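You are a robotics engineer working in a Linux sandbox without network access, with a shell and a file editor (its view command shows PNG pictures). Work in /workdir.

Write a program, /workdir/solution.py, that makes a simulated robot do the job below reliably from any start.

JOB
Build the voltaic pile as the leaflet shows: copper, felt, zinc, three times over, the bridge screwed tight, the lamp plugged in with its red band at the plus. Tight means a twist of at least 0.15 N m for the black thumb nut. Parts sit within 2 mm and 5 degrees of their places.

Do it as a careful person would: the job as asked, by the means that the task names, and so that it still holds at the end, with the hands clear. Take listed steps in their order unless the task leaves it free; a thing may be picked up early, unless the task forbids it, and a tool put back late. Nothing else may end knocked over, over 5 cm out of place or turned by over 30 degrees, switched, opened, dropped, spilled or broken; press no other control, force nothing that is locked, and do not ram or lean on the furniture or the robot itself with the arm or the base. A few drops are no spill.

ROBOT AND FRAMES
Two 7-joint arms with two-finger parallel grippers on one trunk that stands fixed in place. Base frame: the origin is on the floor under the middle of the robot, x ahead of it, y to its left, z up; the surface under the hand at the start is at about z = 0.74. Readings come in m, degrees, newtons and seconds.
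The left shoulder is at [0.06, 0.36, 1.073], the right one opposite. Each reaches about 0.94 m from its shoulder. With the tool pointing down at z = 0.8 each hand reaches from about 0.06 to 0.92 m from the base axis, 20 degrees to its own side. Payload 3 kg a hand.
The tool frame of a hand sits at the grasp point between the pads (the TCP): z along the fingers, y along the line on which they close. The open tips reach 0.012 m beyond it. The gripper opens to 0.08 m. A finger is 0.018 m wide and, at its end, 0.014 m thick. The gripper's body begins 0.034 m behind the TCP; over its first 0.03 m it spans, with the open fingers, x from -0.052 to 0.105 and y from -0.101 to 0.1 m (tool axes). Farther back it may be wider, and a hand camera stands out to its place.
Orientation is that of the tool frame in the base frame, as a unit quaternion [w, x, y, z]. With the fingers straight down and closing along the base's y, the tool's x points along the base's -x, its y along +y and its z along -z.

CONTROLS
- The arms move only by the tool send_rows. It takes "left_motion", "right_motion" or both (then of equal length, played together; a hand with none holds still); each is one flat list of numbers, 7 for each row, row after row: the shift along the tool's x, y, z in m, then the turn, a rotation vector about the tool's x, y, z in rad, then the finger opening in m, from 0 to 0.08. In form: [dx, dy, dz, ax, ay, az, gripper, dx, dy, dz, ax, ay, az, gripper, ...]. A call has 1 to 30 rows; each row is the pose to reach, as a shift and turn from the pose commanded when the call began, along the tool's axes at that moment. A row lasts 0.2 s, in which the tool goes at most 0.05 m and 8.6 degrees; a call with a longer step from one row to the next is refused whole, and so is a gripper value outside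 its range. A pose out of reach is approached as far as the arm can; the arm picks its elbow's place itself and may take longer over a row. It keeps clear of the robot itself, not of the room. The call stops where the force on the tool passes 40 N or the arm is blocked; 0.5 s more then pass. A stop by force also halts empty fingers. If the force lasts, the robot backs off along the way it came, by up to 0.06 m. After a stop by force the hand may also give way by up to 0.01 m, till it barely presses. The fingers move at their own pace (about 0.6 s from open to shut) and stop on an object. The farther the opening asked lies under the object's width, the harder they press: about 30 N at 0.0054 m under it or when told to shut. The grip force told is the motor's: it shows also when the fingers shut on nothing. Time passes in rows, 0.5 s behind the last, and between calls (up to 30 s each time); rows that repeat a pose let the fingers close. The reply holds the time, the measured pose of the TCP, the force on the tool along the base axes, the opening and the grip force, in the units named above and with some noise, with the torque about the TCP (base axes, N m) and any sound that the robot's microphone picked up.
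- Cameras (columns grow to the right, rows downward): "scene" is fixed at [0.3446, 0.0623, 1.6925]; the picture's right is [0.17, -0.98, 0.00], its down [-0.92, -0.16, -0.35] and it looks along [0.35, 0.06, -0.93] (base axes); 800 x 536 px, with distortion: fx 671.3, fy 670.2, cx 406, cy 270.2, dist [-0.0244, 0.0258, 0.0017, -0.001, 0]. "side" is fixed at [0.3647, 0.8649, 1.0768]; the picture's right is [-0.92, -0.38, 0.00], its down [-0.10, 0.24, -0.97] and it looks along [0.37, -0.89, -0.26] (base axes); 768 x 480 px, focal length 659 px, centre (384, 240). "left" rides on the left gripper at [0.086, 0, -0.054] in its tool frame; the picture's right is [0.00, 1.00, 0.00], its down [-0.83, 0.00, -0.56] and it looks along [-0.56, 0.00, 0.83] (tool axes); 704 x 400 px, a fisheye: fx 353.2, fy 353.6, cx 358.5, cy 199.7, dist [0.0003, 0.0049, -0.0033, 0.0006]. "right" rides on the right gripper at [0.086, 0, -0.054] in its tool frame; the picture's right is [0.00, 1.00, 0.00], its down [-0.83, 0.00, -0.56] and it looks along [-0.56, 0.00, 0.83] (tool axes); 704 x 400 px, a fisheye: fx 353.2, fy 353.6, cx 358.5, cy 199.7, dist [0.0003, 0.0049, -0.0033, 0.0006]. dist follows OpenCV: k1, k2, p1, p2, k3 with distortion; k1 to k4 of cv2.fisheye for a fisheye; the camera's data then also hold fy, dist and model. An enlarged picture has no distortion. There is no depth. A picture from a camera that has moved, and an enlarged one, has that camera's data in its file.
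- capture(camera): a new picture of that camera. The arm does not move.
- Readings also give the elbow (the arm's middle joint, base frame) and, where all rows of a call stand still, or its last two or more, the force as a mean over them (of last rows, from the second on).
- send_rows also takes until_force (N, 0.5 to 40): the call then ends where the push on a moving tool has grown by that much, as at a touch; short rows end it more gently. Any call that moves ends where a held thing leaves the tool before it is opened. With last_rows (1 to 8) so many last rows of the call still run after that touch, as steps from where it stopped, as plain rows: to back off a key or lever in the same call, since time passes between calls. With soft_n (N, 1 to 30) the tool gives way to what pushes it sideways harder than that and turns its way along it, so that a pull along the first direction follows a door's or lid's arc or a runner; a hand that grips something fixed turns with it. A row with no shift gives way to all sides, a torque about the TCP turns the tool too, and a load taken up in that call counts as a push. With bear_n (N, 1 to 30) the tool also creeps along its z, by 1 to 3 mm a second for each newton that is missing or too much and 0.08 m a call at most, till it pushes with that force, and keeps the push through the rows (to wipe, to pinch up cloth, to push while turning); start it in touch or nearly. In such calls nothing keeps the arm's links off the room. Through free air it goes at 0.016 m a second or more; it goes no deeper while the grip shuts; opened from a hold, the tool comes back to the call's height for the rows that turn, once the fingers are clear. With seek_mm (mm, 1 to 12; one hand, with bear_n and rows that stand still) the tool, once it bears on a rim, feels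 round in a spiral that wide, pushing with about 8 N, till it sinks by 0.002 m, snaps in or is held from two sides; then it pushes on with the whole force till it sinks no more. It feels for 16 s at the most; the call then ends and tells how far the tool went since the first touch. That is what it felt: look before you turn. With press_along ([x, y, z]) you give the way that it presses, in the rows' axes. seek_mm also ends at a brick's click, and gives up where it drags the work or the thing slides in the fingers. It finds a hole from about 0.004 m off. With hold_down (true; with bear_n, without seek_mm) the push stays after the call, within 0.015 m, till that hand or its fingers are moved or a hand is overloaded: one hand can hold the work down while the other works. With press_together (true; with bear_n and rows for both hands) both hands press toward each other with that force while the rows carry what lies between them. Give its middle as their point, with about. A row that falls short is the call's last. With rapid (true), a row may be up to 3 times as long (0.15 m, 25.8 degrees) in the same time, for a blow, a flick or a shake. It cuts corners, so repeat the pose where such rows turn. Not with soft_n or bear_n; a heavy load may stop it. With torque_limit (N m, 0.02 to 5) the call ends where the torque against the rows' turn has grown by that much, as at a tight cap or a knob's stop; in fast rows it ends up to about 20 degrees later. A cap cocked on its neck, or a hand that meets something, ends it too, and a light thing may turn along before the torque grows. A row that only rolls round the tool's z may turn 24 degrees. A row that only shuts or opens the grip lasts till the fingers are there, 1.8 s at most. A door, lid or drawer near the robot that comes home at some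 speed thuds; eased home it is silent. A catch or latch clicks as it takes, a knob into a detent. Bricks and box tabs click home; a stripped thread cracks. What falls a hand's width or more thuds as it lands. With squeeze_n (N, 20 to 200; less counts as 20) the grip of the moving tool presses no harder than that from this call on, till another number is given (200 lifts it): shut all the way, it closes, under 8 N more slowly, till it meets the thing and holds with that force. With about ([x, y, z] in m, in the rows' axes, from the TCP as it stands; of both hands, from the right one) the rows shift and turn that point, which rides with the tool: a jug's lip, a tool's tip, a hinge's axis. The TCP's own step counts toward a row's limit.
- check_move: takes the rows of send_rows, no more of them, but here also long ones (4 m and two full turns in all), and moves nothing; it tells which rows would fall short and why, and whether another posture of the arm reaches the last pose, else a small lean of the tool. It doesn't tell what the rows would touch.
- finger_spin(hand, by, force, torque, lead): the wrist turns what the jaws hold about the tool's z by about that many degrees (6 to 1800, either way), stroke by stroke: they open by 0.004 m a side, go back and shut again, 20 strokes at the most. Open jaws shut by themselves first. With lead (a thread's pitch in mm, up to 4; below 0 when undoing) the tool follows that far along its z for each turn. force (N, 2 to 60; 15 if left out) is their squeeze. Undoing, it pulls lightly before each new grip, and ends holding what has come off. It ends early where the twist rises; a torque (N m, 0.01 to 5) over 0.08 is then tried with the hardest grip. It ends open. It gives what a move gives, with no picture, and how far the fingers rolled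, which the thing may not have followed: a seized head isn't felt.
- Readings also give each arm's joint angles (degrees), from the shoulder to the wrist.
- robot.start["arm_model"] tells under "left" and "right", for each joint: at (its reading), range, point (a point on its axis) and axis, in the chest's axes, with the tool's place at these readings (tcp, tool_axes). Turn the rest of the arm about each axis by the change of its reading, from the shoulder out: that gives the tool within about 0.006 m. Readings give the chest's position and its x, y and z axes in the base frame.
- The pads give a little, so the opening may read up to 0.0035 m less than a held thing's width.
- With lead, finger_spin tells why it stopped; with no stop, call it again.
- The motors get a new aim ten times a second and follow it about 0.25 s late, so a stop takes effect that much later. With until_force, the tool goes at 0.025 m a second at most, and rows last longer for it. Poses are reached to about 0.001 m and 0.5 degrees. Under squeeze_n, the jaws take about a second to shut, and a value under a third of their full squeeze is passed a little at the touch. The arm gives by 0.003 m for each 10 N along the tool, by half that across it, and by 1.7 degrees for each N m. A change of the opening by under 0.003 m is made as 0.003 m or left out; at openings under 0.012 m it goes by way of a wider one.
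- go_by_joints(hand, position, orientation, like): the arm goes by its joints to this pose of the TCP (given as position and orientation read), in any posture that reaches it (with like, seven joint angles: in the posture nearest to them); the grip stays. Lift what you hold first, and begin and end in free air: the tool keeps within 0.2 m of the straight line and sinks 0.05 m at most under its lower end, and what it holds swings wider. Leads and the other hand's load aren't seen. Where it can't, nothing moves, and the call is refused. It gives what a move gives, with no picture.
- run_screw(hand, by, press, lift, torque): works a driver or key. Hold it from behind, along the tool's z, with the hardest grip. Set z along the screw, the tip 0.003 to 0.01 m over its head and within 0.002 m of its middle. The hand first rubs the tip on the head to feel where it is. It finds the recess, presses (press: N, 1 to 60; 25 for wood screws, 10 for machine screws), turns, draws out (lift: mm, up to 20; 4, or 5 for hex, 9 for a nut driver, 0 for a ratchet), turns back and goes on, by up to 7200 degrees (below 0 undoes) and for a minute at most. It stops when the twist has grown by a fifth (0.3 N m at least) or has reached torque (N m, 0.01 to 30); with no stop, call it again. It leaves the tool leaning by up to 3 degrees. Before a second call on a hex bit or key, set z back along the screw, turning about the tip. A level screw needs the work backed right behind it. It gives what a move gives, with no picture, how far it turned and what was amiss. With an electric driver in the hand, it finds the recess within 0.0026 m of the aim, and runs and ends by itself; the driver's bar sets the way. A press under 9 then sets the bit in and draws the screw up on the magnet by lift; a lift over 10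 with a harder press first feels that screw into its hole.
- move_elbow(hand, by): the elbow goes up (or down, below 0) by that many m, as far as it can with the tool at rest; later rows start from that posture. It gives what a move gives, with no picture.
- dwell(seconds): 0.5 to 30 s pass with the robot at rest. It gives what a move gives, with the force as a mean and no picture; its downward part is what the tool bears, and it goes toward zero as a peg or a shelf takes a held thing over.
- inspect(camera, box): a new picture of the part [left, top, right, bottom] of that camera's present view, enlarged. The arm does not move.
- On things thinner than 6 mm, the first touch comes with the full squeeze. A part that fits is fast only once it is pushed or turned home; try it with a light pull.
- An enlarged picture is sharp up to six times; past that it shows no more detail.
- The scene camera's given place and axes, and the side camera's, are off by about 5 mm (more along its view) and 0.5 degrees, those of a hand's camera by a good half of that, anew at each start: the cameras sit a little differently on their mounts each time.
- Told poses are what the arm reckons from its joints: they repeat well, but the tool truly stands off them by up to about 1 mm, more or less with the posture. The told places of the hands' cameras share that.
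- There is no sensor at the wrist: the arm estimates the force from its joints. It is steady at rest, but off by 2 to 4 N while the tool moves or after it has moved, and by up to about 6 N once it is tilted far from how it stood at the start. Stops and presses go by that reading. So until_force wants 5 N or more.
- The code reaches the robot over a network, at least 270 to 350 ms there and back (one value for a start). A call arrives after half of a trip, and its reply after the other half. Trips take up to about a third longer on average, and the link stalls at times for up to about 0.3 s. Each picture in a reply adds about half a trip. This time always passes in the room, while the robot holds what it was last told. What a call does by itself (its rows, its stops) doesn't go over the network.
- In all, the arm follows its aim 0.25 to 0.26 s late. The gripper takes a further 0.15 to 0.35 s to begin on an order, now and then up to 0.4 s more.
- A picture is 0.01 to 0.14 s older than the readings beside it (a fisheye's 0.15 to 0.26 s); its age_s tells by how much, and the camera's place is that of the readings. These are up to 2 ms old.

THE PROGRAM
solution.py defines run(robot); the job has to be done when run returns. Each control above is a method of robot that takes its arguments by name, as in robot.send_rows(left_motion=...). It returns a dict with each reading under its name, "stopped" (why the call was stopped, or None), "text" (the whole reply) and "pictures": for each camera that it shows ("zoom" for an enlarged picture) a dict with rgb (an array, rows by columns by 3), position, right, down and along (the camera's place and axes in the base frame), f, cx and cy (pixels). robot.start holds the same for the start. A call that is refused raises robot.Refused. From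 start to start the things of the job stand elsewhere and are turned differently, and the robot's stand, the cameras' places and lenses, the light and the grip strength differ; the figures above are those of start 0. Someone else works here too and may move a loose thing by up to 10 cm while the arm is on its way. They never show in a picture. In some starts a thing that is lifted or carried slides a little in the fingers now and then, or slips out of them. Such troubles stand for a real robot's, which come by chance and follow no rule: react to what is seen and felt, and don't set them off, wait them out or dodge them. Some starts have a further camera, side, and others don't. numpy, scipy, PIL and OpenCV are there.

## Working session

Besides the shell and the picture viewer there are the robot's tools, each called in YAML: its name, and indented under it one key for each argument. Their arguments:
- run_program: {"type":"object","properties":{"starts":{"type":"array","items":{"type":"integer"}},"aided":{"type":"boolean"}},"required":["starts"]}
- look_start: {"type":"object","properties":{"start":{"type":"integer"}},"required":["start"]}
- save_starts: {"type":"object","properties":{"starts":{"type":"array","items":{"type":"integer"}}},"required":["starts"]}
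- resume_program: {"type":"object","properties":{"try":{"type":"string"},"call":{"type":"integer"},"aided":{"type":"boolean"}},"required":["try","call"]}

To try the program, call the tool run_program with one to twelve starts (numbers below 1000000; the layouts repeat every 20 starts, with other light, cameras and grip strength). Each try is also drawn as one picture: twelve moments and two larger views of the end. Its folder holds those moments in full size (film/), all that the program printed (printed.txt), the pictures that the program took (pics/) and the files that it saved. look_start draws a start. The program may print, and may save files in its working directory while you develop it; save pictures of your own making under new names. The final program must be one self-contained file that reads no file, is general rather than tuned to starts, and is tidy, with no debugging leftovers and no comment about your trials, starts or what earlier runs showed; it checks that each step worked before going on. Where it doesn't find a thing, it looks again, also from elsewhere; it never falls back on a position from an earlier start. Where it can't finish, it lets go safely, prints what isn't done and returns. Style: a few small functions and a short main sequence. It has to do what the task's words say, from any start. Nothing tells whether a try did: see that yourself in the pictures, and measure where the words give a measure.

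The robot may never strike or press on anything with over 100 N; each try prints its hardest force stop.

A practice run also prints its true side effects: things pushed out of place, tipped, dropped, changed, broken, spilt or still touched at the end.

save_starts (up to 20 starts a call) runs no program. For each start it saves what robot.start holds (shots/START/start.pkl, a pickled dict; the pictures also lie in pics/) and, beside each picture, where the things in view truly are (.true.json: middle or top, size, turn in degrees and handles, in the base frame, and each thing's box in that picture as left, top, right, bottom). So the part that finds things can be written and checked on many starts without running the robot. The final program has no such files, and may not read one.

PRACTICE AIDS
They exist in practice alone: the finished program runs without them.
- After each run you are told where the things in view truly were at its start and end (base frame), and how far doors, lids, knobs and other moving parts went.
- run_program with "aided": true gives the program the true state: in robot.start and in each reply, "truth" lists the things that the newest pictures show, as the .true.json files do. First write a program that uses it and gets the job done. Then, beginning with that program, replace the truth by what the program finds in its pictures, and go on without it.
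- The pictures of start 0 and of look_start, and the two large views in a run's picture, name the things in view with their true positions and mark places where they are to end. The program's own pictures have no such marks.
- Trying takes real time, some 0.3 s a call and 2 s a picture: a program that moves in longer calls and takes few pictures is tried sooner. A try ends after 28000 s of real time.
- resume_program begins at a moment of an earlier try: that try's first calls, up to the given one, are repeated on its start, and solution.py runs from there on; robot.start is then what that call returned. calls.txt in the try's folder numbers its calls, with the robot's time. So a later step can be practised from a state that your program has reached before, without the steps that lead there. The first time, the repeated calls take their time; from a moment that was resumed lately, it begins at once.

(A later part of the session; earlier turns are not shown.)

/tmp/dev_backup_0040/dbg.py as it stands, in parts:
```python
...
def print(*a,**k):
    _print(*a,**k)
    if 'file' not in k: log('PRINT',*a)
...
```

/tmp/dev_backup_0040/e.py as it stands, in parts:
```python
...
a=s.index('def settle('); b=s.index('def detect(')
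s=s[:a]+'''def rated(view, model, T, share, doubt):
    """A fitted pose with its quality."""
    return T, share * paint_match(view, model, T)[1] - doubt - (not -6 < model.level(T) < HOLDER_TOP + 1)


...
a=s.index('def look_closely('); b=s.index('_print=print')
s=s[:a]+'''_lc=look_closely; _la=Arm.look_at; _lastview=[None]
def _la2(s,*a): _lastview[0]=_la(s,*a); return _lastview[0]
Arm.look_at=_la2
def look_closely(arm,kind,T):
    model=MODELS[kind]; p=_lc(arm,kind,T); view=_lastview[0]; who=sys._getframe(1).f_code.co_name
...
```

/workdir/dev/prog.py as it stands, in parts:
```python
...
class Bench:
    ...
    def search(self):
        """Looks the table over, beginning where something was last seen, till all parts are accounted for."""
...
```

run_program:
  starts: [190,191,192,193,194,195,196,197,198,199]

```text
start 190: the program ran to its end; ended at 1476 s after 480 calls; force stops 0; side effects: none; picture: runs/054_start190/film.png
truly, at the start (base frame, m): pile stand middle [0.688, 0.154, 0.78], turned 138.0 degrees; copper disc middle [0.813, 0.442, 0.759], turned -96.0 degrees; felt disc middle [0.67, 0.458, 0.76], turned -96.0 degrees; zinc disc middle [0.663, -0.022, 0.759], turned -90.0 degrees; copper disc middle [0.661, 0.382, 0.759], turned -96.0 degrees; felt disc middle [0.807, -0.022, 0.76], turned -90.0 degrees; zinc disc middle [0.733, 0.375, 0.759], turned -96.0 degrees; copper disc middle [0.735, -0.022, 0.759], turned -90.0 degrees; felt disc middle [0.805, 0.367, 0.76], turned -96.0 degrees; zinc disc middle [0.741, 0.45, 0.759], turned -96.0 degrees; brass bridge middle [0.785, -0.09, 0.759], turned 0.0 degrees; black thumb nut middle [0.772, -0.151, 0.755], turned 29.0 degrees; black thumb nut middle [0.831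, -0.139, 0.755], turned 109.0 degrees; lamp plug middle [0.612, -0.097, 0.755], turned 180.0 degrees; disc board middle [0.737, 0.412, 0.75], turned -96.0 degrees
truly, at the end (base frame, m): pile stand middle [0.687, 0.154, 0.78], turned 138.0 degrees; copper disc middle [0.732, 0.112, 0.781], turned -141.0 degrees; felt disc middle [0.733, 0.112, 0.786], turned -126.0 degrees; zinc disc middle [0.732, 0.112, 0.777], turned -86.0 degrees; copper disc middle [0.733, 0.113, 0.767], turned -120.0 degrees; felt disc middle [0.732, 0.113, 0.8], turned -68.0 degrees; zinc disc middle [0.732, 0.113, 0.805], turned -105.0 degrees; copper disc middle [0.732, 0.113, 0.795], turned -95.0 degrees; felt disc middle [0.732, 0.113, 0.772], turned -127.0 degrees; zinc disc middle [0.732, 0.113, 0.791], turned -128.0 degrees; brass bridge middle [0.706, 0.137, 0.809], turned 138.0 degrees; black thumb nut middle [0.733, 0.112, 0.818], turned -112.0 degrees; black thumb nut middle [0.678, 0.162, 0.818], turned -6.0 degrees; lamp plug middle [0.629, 0.206, 0.771], turned 138.0 degrees; disc board middle [0.737, 0.412, 0.75], turned -96.0 degrees
Step 9: the part slipped out of the fingers.
Step 11: the nut is no longer where it was.
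Step 12: the part slipped out of the fingers.
Step 12: the part slipped out of the fingers.
The pile is built.

start 191: the program ran to its end; ended at 1270 s after 403 calls; force stops 0; side effects: none; picture: runs/054_start191/film.png
truly, at the start (base frame, m): pile stand middle [0.647, -0.002, 0.78], turned -169.0 degrees; copper disc middle [0.711, 0.305, 0.759], turned -91.0 degrees; felt disc middle [0.567, 0.308, 0.76], turned -91.0 degrees; zinc disc middle [0.563, -0.172, 0.759], turned -90.0 degrees; copper disc middle [0.566, 0.232, 0.759], turned -91.0 degrees; felt disc middle [0.707, -0.172, 0.76], turned -90.0 degrees; zinc disc middle [0.638, 0.231, 0.759], turned -91.0 degrees; copper disc middle [0.635, -0.172, 0.759], turned -90.0 degrees; felt disc middle [0.71, 0.229, 0.76], turned -91.0 degrees; zinc disc middle [0.639, 0.307, 0.759], turned -91.0 degrees; brass bridge middle [0.685, -0.24, 0.759], turned 0.0 degrees; black thumb nut middle [0.7, -0.294, 0.755], turned -90.0 degrees; black thumb nut middle [0.625, -0.294, 0.755], turned -90.0 degrees; lamp plug middle [0.488, -0.224, 0.75], turned 20.0 degrees; disc board middle [0.638, 0.269, 0.75], turned -91.0 degrees; fittings board middle [0.635, -0.225, 0.753], turned -90.0 degrees
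truly, at the end (base frame, m): pile stand middle [0.646, -0.002, 0.78], turned -169.0 degrees; copper disc middle [0.707, 0.01, 0.795], turned -103.0 degrees; felt disc middle [0.707, 0.01, 0.772], turned -115.0 degrees; zinc disc middle [0.707, 0.01, 0.791], turned -79.0 degrees; copper disc middle [0.707, 0.01, 0.781], turned -114.0 degrees; felt disc middle [0.707, 0.01, 0.8], turned -57.0 degrees; zinc disc middle [0.707, 0.01, 0.804], turned -143.0 degrees; copper disc middle [0.707, 0.01, 0.767], turned -75.0 degrees; felt disc middle [0.707, 0.01, 0.786], turned -133.0 degrees; zinc disc middle [0.707, 0.01, 0.777], turned -118.0 degrees; brass bridge middle [0.671, 0.003, 0.809], turned 11.0 degrees; black thumb nut middle [0.707, 0.01, 0.818], turned -3.0 degrees; black thumb nut middle [0.635, -0.005, 0.818], turned 53.0 degrees; lamp plug middle [0.57, -0.018, 0.771], turned -169.0 degrees; orange t-shirt middle [0.589, 0.597, 0.771], its own corners (two of the hem, then the upper outer ends) [[0.621, 0.608, 0.749], [0.595, 0.615, 0.741], [0.531, 0.683, 0.741], [0.616, 0.497, 0.742]], the middle of its top edge [0.545, 0.58, 0.742], 21% lying open; fittings board middle [0.635, -0.225, 0.753], turned -90.0 degrees
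Step 7: the part slipped out of the fingers.
Step 9: the part slipped out of the fingers.
The pile is built.

start 192: the program ran to its end; ended at 1156 s after 351 calls; force stops 0; side effects: none; picture: runs/054_start192/film.png
truly, at the start (base frame, m): pile stand middle [0.648, 0.018, 0.78], turned -164.0 degrees; copper disc middle [0.799, 0.293, 0.759], turned -82.0 degrees; felt disc middle [0.657, 0.274, 0.76], turned -82.0 degrees; zinc disc middle [0.663, -0.172, 0.759], turned -91.0 degrees; copper disc middle [0.667, 0.199, 0.759], turned -82.0 degrees; felt disc middle [0.807, -0.172, 0.76], turned -90.0 degrees; zinc disc middle [0.738, 0.208, 0.759], turned -82.0 degrees; copper disc middle [0.735, -0.172, 0.759], turned -90.0 degrees; felt disc middle [0.809, 0.218, 0.76], turned -82.0 degrees; zinc disc middle [0.728, 0.284, 0.759], turned -82.0 degrees; brass bridge middle [0.785, -0.24, 0.759], turned 0.0 degrees; black thumb nut middle [0.832, -0.29, 0.755], turned -121.0 degrees; black thumb nut middle [0.756, -0.295, 0.755], turned 116.0 degrees; lamp plug middle [0.642, -0.205, 0.758], turned 58.0 degrees; fittings board middle [0.735, -0.225, 0.753], turned -90.0 degrees; disc board middle [0.733, 0.246, 0.75], turned -82.0 degrees
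truly, at the end (base frame, m): pile stand middle [0.647, 0.017, 0.78], turned -164.0 degrees; copper disc middle [0.706, 0.034, 0.795], turned -103.0 degrees; felt disc middle [0.707, 0.034, 0.772], turned -107.0 degrees; zinc disc middle [0.706, 0.035, 0.777], turned -78.0 degrees; copper disc middle [0.706, 0.034, 0.781], turned -99.0 degrees; felt disc middle [0.707, 0.034, 0.786], turned -67.0 degrees; zinc disc middle [0.707, 0.034, 0.805], turned -96.0 degrees; copper disc middle [0.707, 0.034, 0.767], turned -72.0 degrees; felt disc middle [0.706, 0.034, 0.8], turned -120.0 degrees; zinc disc middle [0.706, 0.034, 0.791], turned -105.0 degrees; brass bridge middle [0.671, 0.024, 0.809], turned 16.0 degrees; black thumb nut middle [0.635, 0.013, 0.818], turned 59.0 degrees; black thumb nut middle [0.706, 0.034, 0.818], turned -132.0 degrees; lamp plug middle [0.572, -0.005, 0.771], turned -164.0 degrees; orange t-shirt middle [0.689, 0.597, 0.771], its own corners (two of the hem, then the upper outer ends) [[0.721, 0.608, 0.749], [0.695, 0.615, 0.741], [0.631, 0.683, 0.741], [0.716, 0.497, 0.742]], the middle of its top edge [0.645, 0.58, 0.742], 21% lying open
The pile is built.

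start 193: the program ran to its end; ended at 1160 s after 378 calls; force stops 1, the hardest at 40 N; side effects: none; picture: runs/054_start193/film.png
truly, at the start (base frame, m): pile stand middle [0.594, 0.029, 0.78], turned -156.0 degrees; copper disc middle [0.747, 0.318, 0.759], turned -83.0 degrees; felt disc middle [0.604, 0.299, 0.76], turned -83.0 degrees; zinc disc middle [0.623, -0.17, 0.759], turned -88.0 degrees; copper disc middle [0.614, 0.224, 0.759], turned -83.0 degrees; felt disc middle [0.767, -0.166, 0.76], turned -88.0 degrees; zinc disc middle [0.685, 0.233, 0.759], turned -83.0 degrees; copper disc middle [0.695, -0.168, 0.759], turned -88.0 degrees; felt disc middle [0.757, 0.243, 0.76], turned -83.0 degrees; zinc disc middle [0.675, 0.309, 0.759], turned -83.0 degrees; brass bridge middle [0.747, -0.235, 0.759], turned 2.0 degrees; black thumb nut middle [0.764, -0.288, 0.755], turned -88.0 degrees; black thumb nut middle [0.689, -0.29, 0.755], turned -88.0 degrees; lamp plug middle [0.54, -0.282, 0.75], turned -86.0 degrees; fittings board middle [0.697, -0.221, 0.753], turned -88.0 degrees; disc board middle [0.68, 0.271, 0.75], turned -83.0 degrees
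truly, at the end (base frame, m): pile stand middle [0.593, 0.029, 0.78], turned -156.0 degrees; copper disc middle [0.65, 0.054, 0.795], turned -102.0 degrees; felt disc middle [0.65, 0.054, 0.8], turned -101.0 degrees; zinc disc middle [0.651, 0.054, 0.777], turned -70.0 degrees; copper disc middle [0.651, 0.054, 0.781], turned -91.0 degrees; felt disc middle [0.65, 0.054, 0.772], turned -61.0 degrees; zinc disc middle [0.65, 0.055, 0.804], turned -98.0 degrees; copper disc middle [0.65, 0.054, 0.767], turned -67.0 degrees; felt disc middle [0.651, 0.053, 0.786], turned -99.0 degrees; zinc disc middle [0.65, 0.054, 0.791], turned -97.0 degrees; brass bridge middle [0.617, 0.04, 0.809], turned 24.0 degrees; black thumb nut middle [0.65, 0.054, 0.818], turned 18.0 degrees; black thumb nut middle [0.583, 0.024, 0.818], turned 84.0 degrees; lamp plug middle [0.522, -0.002, 0.771], turned -156.0 degrees; orange t-shirt middle [0.639, 0.597, 0.771], its own corners (two of the hem, then the upper outer ends) [[0.671, 0.608, 0.749], [0.645, 0.615, 0.741], [0.581, 0.683, 0.741], [0.666, 0.497, 0.742]], the middle of its top edge [0.595, 0.58, 0.742], 21% lying open; disc board middle [0.68, 0.271, 0.75], turned -83.0 degrees
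The pile is built.

start 194: the program ran to its end; ended at 1168 s after 382 calls; force stops 0; side effects: none; picture: runs/054_start194/film.png
truly, at the start (base frame, m): pile stand middle [0.606, 0.146, 0.78], turned -179.0 degrees; copper disc middle [0.714, 0.355, 0.759], turned -91.0 degrees; felt disc middle [0.57, 0.357, 0.76], turned -91.0 degrees; zinc disc middle [0.563, -0.122, 0.759], turned -90.0 degrees; copper disc middle [0.569, 0.281, 0.759], turned -91.0 degrees; felt disc middle [0.707, -0.122, 0.76], turned -90.0 degrees; zinc disc middle [0.641, 0.28, 0.759], turned -91.0 degrees; copper disc middle [0.635, -0.122, 0.759], turned -90.0 degrees; felt disc middle [0.713, 0.279, 0.76], turned -91.0 degrees; zinc disc middle [0.642, 0.356, 0.759], turned -91.0 degrees; brass bridge middle [0.685, -0.19, 0.759], turned 0.0 degrees; black thumb nut middle [0.7, -0.244, 0.755], turned -90.0 degrees; black thumb nut middle [0.625, -0.244, 0.755], turned -90.0 degrees; lamp plug middle [0.474, -0.21, 0.75], turned 39.0 degrees; fittings board middle [0.635, -0.175, 0.753], turned -90.0 degrees; disc board middle [0.642, 0.318, 0.75], turned -91.0 degrees
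truly, at the end (base frame, m): pile stand middle [0.605, 0.145, 0.78], turned -179.0 degrees; copper disc middle [0.667, 0.147, 0.781], turned -102.0 degrees; felt disc middle [0.667, 0.146, 0.772], turned -107.0 degrees; zinc disc middle [0.668, 0.147, 0.777], turned -59.0 degrees; copper disc middle [0.667, 0.147, 0.795], turned -99.0 degrees; felt disc middle [0.667, 0.147, 0.8], turned -57.0 degrees; zinc disc middle [0.667, 0.147, 0.805], turned -104.0 degrees; copper disc middle [0.667, 0.146, 0.767], turned -70.0 degrees; felt disc middle [0.668, 0.146, 0.786], turned -112.0 degrees; zinc disc middle [0.667, 0.146, 0.791], turned -102.0 degrees; brass bridge middle [0.631, 0.146, 0.809], turned -179.0 degrees; black thumb nut middle [0.593, 0.145, 0.818], turned 78.0 degrees; black thumb nut middle [0.667, 0.146, 0.818], turned 7.0 degrees; lamp plug middle [0.527, 0.144, 0.771], turned -179.0 degrees; orange t-shirt middle [0.589, 0.647, 0.771], its own corners (two of the hem, then the upper outer ends) [[0.621, 0.658, 0.749], [0.595, 0.665, 0.741], [0.531, 0.733, 0.741], [0.616, 0.547, 0.742]], the middle of its top edge [0.545, 0.63, 0.742], 21% lying open; disc board middle [0.642, 0.318, 0.75], turned -91.0 degrees
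The pile is built.

start 195: the program ran to its end; ended at 1224 s after 372 calls; force stops 0; side effects: none; picture: runs/054_start195/film.png
truly, at the start (base frame, m): pile stand middle [0.626, 0.027, 0.78], turned -172.0 degrees; copper disc middle [0.749, 0.298, 0.759], turned -90.0 degrees; felt disc middle [0.605, 0.298, 0.76], turned -90.0 degrees; zinc disc middle [0.621, -0.173, 0.759], turned -87.0 degrees; copper disc middle [0.604, 0.222, 0.759], turned -90.0 degrees; felt disc middle [0.765, -0.167, 0.76], turned -87.0 degrees; zinc disc middle [0.676, 0.222, 0.759], turned -90.0 degrees; copper disc middle [0.693, -0.17, 0.759], turned -87.0 degrees; felt disc middle [0.748, 0.222, 0.76], turned -90.0 degrees; zinc disc middle [0.677, 0.298, 0.759], turned -90.0 degrees; brass bridge middle [0.746, -0.236, 0.759], turned 3.0 degrees; black thumb nut middle [0.783, -0.297, 0.755], turned 83.0 degrees; black thumb nut middle [0.688, -0.293, 0.755], turned -87.0 degrees; lamp plug middle [0.52, -0.151, 0.75], turned 146.0 degrees; disc board middle [0.676, 0.26, 0.75], turned -90.0 degrees; fittings board middle [0.695, -0.223, 0.753], turned -87.0 degrees
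truly, at the end (base frame, m): pile stand middle [0.626, 0.027, 0.78], turned -172.0 degrees; copper disc middle [0.686, 0.035, 0.767], turned -109.0 degrees; felt disc middle [0.687, 0.036, 0.8], turned -99.0 degrees; zinc disc middle [0.686, 0.035, 0.791], turned -65.0 degrees; copper disc middle [0.686, 0.035, 0.781], turned -101.0 degrees; felt disc middle [0.686, 0.036, 0.786], turned -61.0 degrees; zinc disc middle [0.687, 0.036, 0.805], turned -93.0 degrees; copper disc middle [0.687, 0.036, 0.795], turned -69.0 degrees; felt disc middle [0.687, 0.035, 0.772], turned -99.0 degrees; zinc disc middle [0.686, 0.035, 0.777], turned -104.0 degrees; brass bridge middle [0.65, 0.03, 0.809], turned 9.0 degrees; black thumb nut middle [0.614, 0.025, 0.818], turned -98.0 degrees; black thumb nut middle [0.687, 0.036, 0.818], turned 28.0 degrees; lamp plug middle [0.548, 0.016, 0.771], turned -172.0 degrees; orange t-shirt middle [0.639, 0.597, 0.771], its own corners (two of the hem, then the upper outer ends) [[0.671, 0.608, 0.749], [0.645, 0.615, 0.741], [0.581, 0.683, 0.741], [0.666, 0.497, 0.742]], the middle of its top edge [0.595, 0.58, 0.742], 21% lying open; disc board middle [0.676, 0.26, 0.75], turned -90.0 degrees
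The pile is built.

start 196: the program ran to its end; ended at 1194 s after 389 calls; force stops 0; side effects: none; picture: runs/054_start196/film.png
truly, at the start (base frame, m): pile stand middle [0.567, 0.051, 0.78], turned -169.0 degrees; copper disc middle [0.709, 0.348, 0.759], turned -87.0 degrees; felt disc middle [0.566, 0.34, 0.76], turned -87.0 degrees; zinc disc middle [0.563, -0.122, 0.759], turned -90.0 degrees; copper disc middle [0.57, 0.264, 0.759], turned -87.0 degrees; felt disc middle [0.707, -0.122, 0.76], turned -90.0 degrees; zinc disc middle [0.642, 0.268, 0.759], turned -87.0 degrees; copper disc middle [0.635, -0.122, 0.759], turned -90.0 degrees; felt disc middle [0.714, 0.272, 0.76], turned -87.0 degrees; zinc disc middle [0.638, 0.344, 0.759], turned -87.0 degrees; brass bridge middle [0.685, -0.19, 0.759], turned 0.0 degrees; black thumb nut middle [0.61, -0.252, 0.755], turned 47.0 degrees; black thumb nut middle [0.604, -0.203, 0.755], turned -45.0 degrees; lamp plug middle [0.504, -0.221, 0.754], turned 149.0 degrees; fittings board middle [0.635, -0.175, 0.753], turned -90.0 degrees; disc board middle [0.64, 0.306, 0.75], turned -87.0 degrees
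truly, at the end (base frame, m): pile stand middle [0.567, 0.051, 0.78], turned -169.0 degrees; copper disc middle [0.628, 0.063, 0.78], turned -114.0 degrees; felt disc middle [0.628, 0.063, 0.785], turned -104.0 degrees; zinc disc middle [0.627, 0.063, 0.777], turned -83.0 degrees; copper disc middle [0.628, 0.063, 0.794], turned -102.0 degrees; felt disc middle [0.628, 0.062, 0.772], turned -61.0 degrees; zinc disc middle [0.628, 0.063, 0.79], turned -116.0 degrees; copper disc middle [0.628, 0.063, 0.767], turned -73.0 degrees; felt disc middle [0.628, 0.063, 0.799], turned -124.0 degrees; zinc disc middle [0.628, 0.063, 0.804], turned -111.0 degrees; brass bridge middle [0.592, 0.056, 0.809], turned 11.0 degrees; black thumb nut middle [0.628, 0.063, 0.817], turned 91.0 degrees; black thumb nut middle [0.555, 0.049, 0.818], turned -169.0 degrees; lamp plug middle [0.491, 0.036, 0.771], turned -169.0 degrees; orange t-shirt middle [0.589, 0.647, 0.771], its own corners (two of the hem, then the upper outer ends) [[0.621, 0.658, 0.749], [0.595, 0.665, 0.741], [0.531, 0.733, 0.741], [0.616, 0.547, 0.742]], the middle of its top edge [0.545, 0.63, 0.742], 21% lying open; disc board middle [0.64, 0.306, 0.75], turned -87.0 degrees
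Step 1: the part slipped out of the fingers.
Step 2: the part slipped out of the fingers.
The pile is built.

start 197: the program ran to its end; ended at 1406 s after 466 calls; force stops 1, the hardest at 40 N; side effects: none; picture: runs/054_start197/film.png
truly, at the start (base frame, m): pile stand middle [0.552, 0.097, 0.78], turned 161.0 degrees; copper disc middle [0.718, 0.335, 0.759], turned -92.0 degrees; felt disc middle [0.574, 0.341, 0.76], turned -92.0 degrees; zinc disc middle [0.576, -0.125, 0.759], turned -91.0 degrees; copper disc middle [0.571, 0.265, 0.759], turned -92.0 degrees; felt disc middle [0.719, -0.128, 0.76], turned -91.0 degrees; zinc disc middle [0.643, 0.262, 0.759], turned -92.0 degrees; copper disc middle [0.648, -0.127, 0.759], turned -91.0 degrees; felt disc middle [0.715, 0.259, 0.76], turned -92.0 degrees; zinc disc middle [0.646, 0.338, 0.759], turned -92.0 degrees; brass bridge middle [0.696, -0.195, 0.759], turned -1.0 degrees; black thumb nut middle [0.693, -0.243, 0.755], turned 46.0 degrees; black thumb nut middle [0.635, -0.248, 0.755], turned -91.0 degrees; lamp plug middle [0.52, -0.238, 0.755], turned 179.0 degrees; fittings board middle [0.647, -0.18, 0.753], turned -91.0 degrees; disc board middle [0.645, 0.3, 0.75], turned -92.0 degrees
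truly, at the end (base frame, m): pile stand middle [0.552, 0.097, 0.78], turned 161.0 degrees; copper disc middle [0.611, 0.076, 0.795], turned -102.0 degrees; felt disc middle [0.61, 0.076, 0.772], turned -122.0 degrees; zinc disc middle [0.61, 0.077, 0.777], turned 141.0 degrees; copper disc middle [0.61, 0.076, 0.781], turned -120.0 degrees; felt disc middle [0.611, 0.076, 0.8], turned -91.0 degrees; zinc disc middle [0.611, 0.076, 0.804], turned -124.0 degrees; copper disc middle [0.61, 0.077, 0.767], turned -86.0 degrees; felt disc middle [0.61, 0.076, 0.786], turned -126.0 degrees; zinc disc middle [0.61, 0.077, 0.791], turned -129.0 degrees; brass bridge middle [0.576, 0.088, 0.809], turned 160.0 degrees; black thumb nut middle [0.541, 0.101, 0.818], turned -167.0 degrees; black thumb nut middle [0.611, 0.076, 0.818], turned 4.0 degrees; lamp plug middle [0.478, 0.123, 0.771], turned 161.0 degrees; orange t-shirt middle [0.589, 0.647, 0.771], its own corners (two of the hem, then the upper outer ends) [[0.621, 0.658, 0.749], [0.595, 0.665, 0.741], [0.531, 0.733, 0.741], [0.616, 0.547, 0.742]], the middle of its top edge [0.545, 0.63, 0.742], 21% lying open; disc board middle [0.645, 0.3, 0.75], turned -92.0 degrees
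Step 1: the part slipped out of the fingers.
Step 1: the part slipped out of the fingers.
Step 3: the part slipped out of the fingers.
Step 7: the part slipped out of the fingers.
Step 8: the part slipped out of the fingers.
The pile is built.

start 198: the program ran to its end; ended at 1166 s after 377 calls; force stops 1, the hardest at 40 N; side effects: none; picture: runs/054_start198/film.png
truly, at the start (base frame, m): pile stand middle [0.649, -0.012, 0.78], turned 6.0 degrees; copper disc middle [0.745, 0.292, 0.759], turned -88.0 degrees; felt disc middle [0.602, 0.287, 0.76], turned -88.0 degrees; zinc disc middle [0.612, -0.179, 0.759], turned -85.0 degrees; copper disc middle [0.604, 0.212, 0.759], turned -88.0 degrees; felt disc middle [0.755, -0.167, 0.76], turned -85.0 degrees; zinc disc middle [0.676, 0.214, 0.759], turned -88.0 degrees; copper disc middle [0.684, -0.173, 0.759], turned -85.0 degrees; felt disc middle [0.748, 0.216, 0.76], turned -88.0 degrees; zinc disc middle [0.674, 0.29, 0.759], turned -88.0 degrees; brass bridge middle [0.739, -0.237, 0.759], turned 5.0 degrees; black thumb nut middle [0.728, -0.3, 0.755], turned -165.0 degrees; black thumb nut middle [0.684, -0.295, 0.755], turned -85.0 degrees; lamp plug middle [0.534, -0.213, 0.75], turned 91.0 degrees; disc board middle [0.675, 0.252, 0.75], turned -88.0 degrees; fittings board middle [0.688, -0.226, 0.753], turned -85.0 degrees
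truly, at the end (base frame, m): pile stand middle [0.648, -0.013, 0.78], turned 6.0 degrees; copper disc middle [0.587, -0.019, 0.795], turned -127.0 degrees; felt disc middle [0.587, -0.02, 0.772], turned -116.0 degrees; zinc disc middle [0.587, -0.02, 0.791], turned -61.0 degrees; copper disc middle [0.587, -0.02, 0.781], turned -110.0 degrees; felt disc middle [0.587, -0.02, 0.8], turned -70.0 degrees; zinc disc middle [0.587, -0.019, 0.777], turned -115.0 degrees; copper disc middle [0.587, -0.02, 0.767], turned -64.0 degrees; felt disc middle [0.587, -0.019, 0.786], turned -123.0 degrees; zinc disc middle [0.587, -0.02, 0.804], turned -117.0 degrees; brass bridge middle [0.623, -0.015, 0.809], turned 7.0 degrees; black thumb nut middle [0.587, -0.019, 0.818], turned -66.0 degrees; black thumb nut middle [0.66, -0.012, 0.818], turned 83.0 degrees; lamp plug middle [0.726, -0.004, 0.771], turned 6.0 degrees; orange t-shirt middle [0.639, 0.597, 0.771], its own corners (two of the hem, then the upper outer ends) [[0.671, 0.608, 0.749], [0.645, 0.615, 0.741], [0.581, 0.683, 0.741], [0.666, 0.497, 0.742]], the middle of its top edge [0.595, 0.58, 0.742], 21% lying open; fittings board middle [0.688, -0.226, 0.753], turned -85.0 degrees
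Step 3: the part slipped out of the fingers.
The pile is built.

start 199: the program ran to its end; ended at 1273 s after 393 calls; force stops 0; side effects: none; picture: runs/054_start199/film.png
truly, at the start (base frame, m): pile stand middle [0.64, 0.113, 0.78], turned 5.0 degrees; copper disc middle [0.715, 0.36, 0.759], turned -97.0 degrees; felt disc middle [0.572, 0.378, 0.76], turned -97.0 degrees; zinc disc middle [0.544, -0.129, 0.759], turned -86.0 degrees; copper disc middle [0.562, 0.303, 0.759], turned -97.0 degrees; felt disc middle [0.688, -0.118, 0.76], turned -86.0 degrees; zinc disc middle [0.634, 0.294, 0.759], turned -97.0 degrees; copper disc middle [0.616, -0.124, 0.759], turned -86.0 degrees; felt disc middle [0.705, 0.285, 0.76], turned -97.0 degrees; zinc disc middle [0.643, 0.369, 0.759], turned -97.0 degrees; brass bridge middle [0.671, -0.188, 0.759], turned 4.0 degrees; black thumb nut middle [0.667, -0.25, 0.755], turned 79.0 degrees; black thumb nut middle [0.616, -0.246, 0.755], turned -86.0 degrees; lamp plug middle [0.504, -0.221, 0.756], turned -176.0 degrees; fittings board middle [0.62, -0.176, 0.753], turned -86.0 degrees; disc board middle [0.638, 0.332, 0.75], turned -97.0 degrees
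truly, at the end (base frame, m): pile stand middle [0.638, 0.113, 0.78], turned 5.0 degrees; copper disc middle [0.577, 0.108, 0.781], turned -127.0 degrees; felt disc middle [0.577, 0.108, 0.772], turned -135.0 degrees; zinc disc middle [0.577, 0.108, 0.791], turned -69.0 degrees; copper disc middle [0.577, 0.108, 0.767], turned -121.0 degrees; felt disc middle [0.577, 0.108, 0.799], turned -66.0 degrees; zinc disc middle [0.577, 0.108, 0.804], turned -123.0 degrees; copper disc middle [0.577, 0.108, 0.794], turned -76.0 degrees; felt disc middle [0.577, 0.108, 0.786], turned -110.0 degrees; zinc disc middle [0.577, 0.108, 0.777], turned -126.0 degrees; brass bridge middle [0.613, 0.111, 0.809], turned 5.0 degrees; black thumb nut middle [0.577, 0.108, 0.818], turned 164.0 degrees; black thumb nut middle [0.65, 0.115, 0.818], turned 78.0 degrees; lamp plug middle [0.716, 0.12, 0.771], turned 5.0 degrees; orange t-shirt middle [0.589, 0.647, 0.771], its own corners (two of the hem, then the upper outer ends) [[0.621, 0.658, 0.749], [0.595, 0.665, 0.741], [0.531, 0.733, 0.741], [0.616, 0.547, 0.742]], the middle of its top edge [0.545, 0.63, 0.742], 21% lying open; disc board middle [0.638, 0.332, 0.75], turned -97.0 degrees
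Step 13: the hand met something on its way to the plug.
The pile is built.
```

```bash
cd /workdir; for s in 193 197 198; do echo == $s; awk 'NF>4' runs/054_start$s/calls.txt | head -8 | cut -c1-200; tail -12 runs/054_start$s/calls.txt | tr '\n' ';'; echo; done; grep -h "passed\|40 N\|over the limit" runs/046_start12[57]/log.txt | cut -c1-260
```

```text
== 193
367 1137.0 s inspect;368 1137.6 s inspect;369 1140.3 s send_rows;370 1142.4 s send_rows;371 1144.6 s send_rows;372 1146.2 s send_rows;373 1147.8 s send_rows;374 1149.9 s send_rows;375 1150.2 s inspect;376 1152.3 s send_rows;377 1156.8 s send_rows;378 1159.4 s send_rows;
== 197
455 1384.0 s send_rows;456 1386.2 s send_rows;457 1388.4 s send_rows;458 1389.9 s send_rows;459 1391.6 s send_rows;460 1393.6 s send_rows;461 1394.0 s inspect;462 1396.0 s send_rows;463 1397.5 s move_elbow;464 1402.0 s send_rows;465 1403.5 s move_elbow;466 1406.0 s send_rows;
== 198
366 1144.1 s send_rows;367 1144.4 s inspect;368 1145.0 s inspect;369 1147.6 s send_rows;370 1149.7 s send_rows;371 1152.5 s send_rows;372 1155.7 s send_rows;373 1157.5 s send_rows;374 1159.5 s send_rows;375 1159.9 s inspect;376 1161.9 s send_rows;377 1165.9 s send_rows;
[117 275s] L press<thread [542.2   6.5 785.2] F [1.5, 0.4, 0.2] o 35.5 34.3 {'bear_n': 6, 'seek_mm': 2} stopped in row 3 (left hand): the force on the tool passed its limit at 40 N (the readings are from after the    E243
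[372 1159s] R press<plug_in [769.3   7.3 783.7] F [1.2, -1.2, 1.2] o 35.2 24.8 {'bear_n': 28, 'soft_n': 4} stopped in row 4 (right hand): the force on the tool passed its limit at 40 N (the readings are from after the snap  E-252
```

```bash
cd /workdir; python3 - <<'EOF'
import glob,re
def calls(d): 
    r=[l.split() for l in open(d+'/calls.txt')]; return [(int(a[0]),round(float(a[1])-float(b[1]),1),a[3]) for a,b in zip(r[1:],r)]
print('logged presses / seeks: duration by outcome')
P=[];S=[]
for d in glob.glob('runs/0[45][0-9]_*'):
    if d[5:8] not in('045','046','049','050','052','053'): continue
    c={n:t for n,t,_ in calls(d)}
    for l in open(d+'/log.txt'):
        m=re.match(r'\[(\d+) ',l)
        if m and "'bear_n': 28" in l: P.append((c[int(m[1])],'40 N' in l))
        if m and 'seek_mm' in l: S.append((c[int(m[1])],'40 N' in l))
print(sorted(P)); print(sorted(S))
for s in range(190,200):
    c=calls(f'runs/054_start{s}'); i=max(k for k,x in enumerate(c) if x[2]=='inspect')
    print(s,[(n,t) for n,t,_ in c[i-5:i]])
EOF
```

```text
logged presses / seeks: duration by outcome
[(1.4, True), (3.2, False), (3.2, False), (3.2, False), (3.2, False), (3.2, False), (3.2, False), (3.2, False), (3.2, False), (3.2, False), (3.2, False), (3.2, False), (3.2, False), (3.2, False), (3.2, False), (3.2, False), (3.2, False), (3.2, False), (3.2, False), (3.2, False), (3.2, False), (3.2, False), (3.3, False), (3.3, False), (3.3, False), (3.3, False), (3.3, False), (3.3, False), (3.3, False), (3.3, False), (3.3, False), (3.3, False), (3.3, False), (3.3, False), (3.3, False), (3.3, False), (3.3, False), (3.3, False), (3.3, False), (3.3, False), (3.4, False), (3.4, False), (3.5, False)]
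[(2.8, False), (2.8, False), (2.9, False), (3.2, False), (3.3, False), (3.4, False), (3.5, False), (3.7, False), (3.7, False), (3.7, False), (4.0, False), (4.2, False), (4.2, False), (4.6, False), (4.6, False), (4.7, False), (4.7, False), (4.9, False), (4.9, False), (5.0, False), (5.2, False), (5.3, False), (5.5, False), (5.6, False), (5.9, False), (6.5, False), (6.6, False), (6.6, False), (6.8, False), (7.0, False), (7.1, False), (7.3, False), (7.3, False), (7.3, False), (7.3, True), (7.4, False), (7.4, False), (8.0, False), (8.1, False), (8.2, False), (8.4, False), (12.1, False), (13.4, False), (14.3, False), (18.6, False), (19.9, False), (20.2, False), (20.3, False)]
190 [(473, 2.1), (474, 2.2), (475, 3.2), (476, 2.1), (477, 2.1)]
191 [(396, 2.1), (397, 2.8), (398, 3.3), (399, 2.6), (400, 2.0)]
192 [(342, 2.1), (343, 1.9), (344, 3.2), (345, 1.9), (346, 2.0)]
193 [(370, 2.1), (371, 2.2), (372, 1.6), (373, 1.6), (374, 2.1)]
194 [(372, 2.1), (373, 2.2), (374, 3.2), (375, 2.0), (376, 2.0)]
195 [(365, 2.1), (366, 2.3), (367, 3.3), (368, 2.0), (369, 2.0)]
196 [(380, 2.2), (381, 1.8), (382, 3.3), (383, 2.6), (384, 2.0)]
197 [(456, 2.2), (457, 2.2), (458, 1.5), (459, 1.7), (460, 2.0)]
198 [(370, 2.1), (371, 2.8), (372, 3.2), (373, 1.8), (374, 2.0)]
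199 [(386, 2.1), (387, 2.8), (388, 3.3), (389, 2.2), (390, 2.0)]
```

```bash
cd /workdir; python3 - <<'EOF'
import glob,re
def calls(d): 
    r=[l.split() for l in open(d+'/calls.txt')]; return [(int(a[0]),round(float(a[1])-float(b[1]),1),a[3]) for a,b in zip(r[1:],r)]
c=calls('runs/054_start198')
for k in range(len(c)-2):
    if c[k][2]==c[k+1][2]=='inspect' and c[k+2][2]!='inspect' and c[k][0]>70:
        j=k+2
        while j<len(c) and c[j][2]!='inspect': j+=1
        print(c[k+2][0],[t for n,t,_ in c[k+2:j]])
for d in sorted(glob.glob('runs/0[45][0-9]_*')):
    if d[5:8] not in('045','046','049','050','052','053'): continue
    c={n:t for n,t,_ in calls(d)}; L=open(d+'/log.txt').read().split('\n'); step=''
    for i,l in enumerate(L):
        if '====' in l: step=l.split('step')[1]
        m=re.match(r'\[(\d+) ',l)
        if m and 'seek_mm' in l and c[int(m[1])]>12: print(d[5:],step,c[int(m[1])],re.search(r'\] . \S+ (\[.*?\])',L[i-1])[1],re.search(r'\] . \S+ (\[.*?\])',l)[1],l.split('hand):')[-1][:70])
EOF
```

```text
76 [4.5, 3.2]
90 [2.8, 2.1, 4.6, 1.4, 2.0]
109 [2.8, 2.1, 1.8, 5.5, 1.4, 2.0]
132 [9.7, 3.5, 1.8]
144 [2.7, 2.1, 2.0, 5.0, 1.4, 2.0]
163 [2.8, 2.0, 4.5, 1.6, 2.0]
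181 [2.9, 2.1, 2.6, 2.0, 1.8]
200 [2.8, 2.1, 3.7, 1.6, 2.0]
218 [2.8, 2.1, 3.4, 1.5, 2.0]
236 [2.8, 2.1, 1.7, 4.4, 1.6, 2.0]
255 [2.8, 2.1, 2.6, 1.6, 2.0]
273 [2.8, 2.1, 2.6, 1.6, 2.0]
290 [2.8, 2.1, 1.8, 42.3, 4.4, 2.6, 42.6, 4.4, 2.6, 58.6, 2.4, 12.5, 2.0, 12.7, 2.1]
317 [2.8, 2.1, 1.9, 52.0, 1.9, 52.3, 1.8, 49.4, 1.8, 12.4, 1.8, 12.5, 2.1]
345 [2.7, 2.1, 2.6, 1.6, 2.5, 1.3, 2.0, 2.0, 2.1, 1.5, 2.1, 1.3, 2.0, 1.8]
369 [2.6, 2.1, 2.8, 3.2, 1.8, 2.0]
045_start131  3 zinc 20.3 [708.9  11.9 821.4] [708.1   8.1 786.6] [128 316s] R press<thread [708.1   8.1 786.6] F [-4.2, -1.1, 5.1] o 42
046_start121  4 copper 19.9 [513.6 171.8 820.8] [513.2 171.9 789.9] [153 376s] L press<thread [513.2 171.9 789.9] F [-0.7, -1.1, 4.4] o 43
049_start129  3 zinc 13.4 [788.3 112.8 821.5] [786.  113.8 784.7]  it sank and bears again, or is held from two sides; the commanded pos
049_start133  7 copper 18.6 [651.   52.7 821.9] [650.2  53.1 804.3] [202 451s] L do<press [650.2  53.1 804.3] F [2.1, 1.2, 0.1] o 42.7 23.
049_start135  5 felt 12.1 [687.2  34.6 827.4] [687.3  35.1 793.8]  it sank and bears again, or is held from two sides; the commanded pos
049_start139  7 copper 14.3 [577.6 107.  821.3] [578.3 107.3 804.4]  it sank and bears again, or is held from two sides; the commanded pos
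053_start171  3 zinc 20.2 [706.3  10.4 818.6] [705.2   8.5 785.6] [131 341s] R do<press [705.2   8.5 785.6] F [9.0, -1.0, 2.8] o 42.9 26
```

```bash
cd /workdir; cp solution.py dev/final_0250.py; cat > solution.py <<'EOF'
def run(robot):
    s = robot.start
    print(s["stopped"], s.get("heard"), s["left_position"], s["left_opening"], s["right_position"], s["right_opening"])
EOF
sed -n '109,113p;144,148p;236,240p' runs/054_start198/calls.txt | tr '\n' ';'
```

```text
109 243.6 s send_rows;110 245.7 s send_rows;111 247.5 s send_rows;112 253.0 s send_rows;113 254.4 s send_rows;144 330.7 s send_rows;145 332.8 s send_rows;146 334.8 s send_rows;147 339.8 s send_rows;148 341.2 s send_rows;236 528.3 s send_rows;237 530.4 s send_rows;238 532.1 s send_rows;239 536.5 s send_rows;240 538.1 s send_rows;
```

resume_program:
  try: "054_start198"
  call: 147

```text
start 198: the program ran to its end; ended at 340 s after 0 calls; force stops 1, the hardest at 40 N; side effects: volta felt0 is still touched; volta zinc1 is still touched; picture: runs/055_start198/film.png
truly, at the start (base frame, m): pile stand middle [0.649, -0.012, 0.78], turned 6.0 degrees; copper disc middle [0.745, 0.292, 0.759], turned -88.0 degrees; felt disc middle [0.602, 0.287, 0.76], turned -88.0 degrees; zinc disc middle [0.612, -0.179, 0.759], turned -85.0 degrees; copper disc middle [0.604, 0.212, 0.759], turned -88.0 degrees; felt disc middle [0.755, -0.167, 0.76], turned -85.0 degrees; zinc disc middle [0.676, 0.214, 0.759], turned -88.0 degrees; copper disc middle [0.684, -0.173, 0.759], turned -85.0 degrees; felt disc middle [0.748, 0.216, 0.76], turned -88.0 degrees; zinc disc middle [0.674, 0.29, 0.759], turned -88.0 degrees; brass bridge middle [0.739, -0.237, 0.759], turned 5.0 degrees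; black thumb nut middle [0.728, -0.3, 0.755], turned -165.0 degrees; black thumb nut middle [0.684, -0.295, 0.755], turned -85.0 degrees; lamp plug middle [0.534, -0.213, 0.75], turned 91.0 degrees; disc board middle [0.675, 0.252, 0.75], turned -88.0 degrees; fittings board middle [0.688, -0.226, 0.753], turned -85.0 degrees
truly, at the end (base frame, m): pile stand middle [0.649, -0.012, 0.78], turned 6.0 degrees; copper disc middle [0.745, 0.292, 0.759], turned -88.0 degrees; felt disc middle [0.588, -0.019, 0.772], turned -117.0 degrees; zinc disc middle [0.613, -0.18, 0.759], turned -83.0 degrees; copper disc middle [0.604, 0.212, 0.759], turned -88.0 degrees; felt disc middle [0.755, -0.167, 0.76], turned -85.0 degrees; zinc disc middle [0.588, -0.019, 0.777], turned -115.0 degrees; copper disc middle [0.587, -0.019, 0.767], turned -64.0 degrees; felt disc middle [0.748, 0.216, 0.76], turned -88.0 degrees; zinc disc middle [0.674, 0.29, 0.759], turned -88.0 degrees; brass bridge middle [0.739, -0.237, 0.759], turned 5.0 degrees; black thumb nut middle [0.728, -0.3, 0.755], turned -165.0 degrees; black thumb nut middle [0.684, -0.295, 0.755], turned -85.0 degrees; lamp plug middle [0.534, -0.213, 0.75], turned 91.0 degrees; fittings board middle [0.688, -0.226, 0.753], turned -85.0 degrees; disc board middle [0.675, 0.252, 0.75], turned -88.0 degrees
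stopped in row 3 (left hand): it sank and bears again, or is held from two sides; the commanded pose is now the measured one None [0.5881, -0.0188, 0.7874] 0.0423 [0.3794, -0.3785, 0.9992] 0.0801
```

```bash
cd /workdir; cp dev/final_0250.py solution.py; md5sum solution.py; wc -l solution.py; python3 dev/lint.py; ls
```

```text
81de3dba2e14521f502ef195e276f22b  solution.py
1363 solution.py
unused globals ['run']
Mishap unused methods []
Model unused methods []
View unused methods []
Arm unused methods []
Part unused methods []
Relief unused methods []
Bench unused methods []
Route unused methods []
unused locals screw_on {'step'}
unused locals plug_in {'step', 'bench'}
unused attrs set()
longest [(21, 'plug_model'), (24, 'grips'), (24, 'pick_up'), (24, 'seek_edges'), (27, 'calibrate')]
dev
pics
runs
shots
solution.py
start0
v
```

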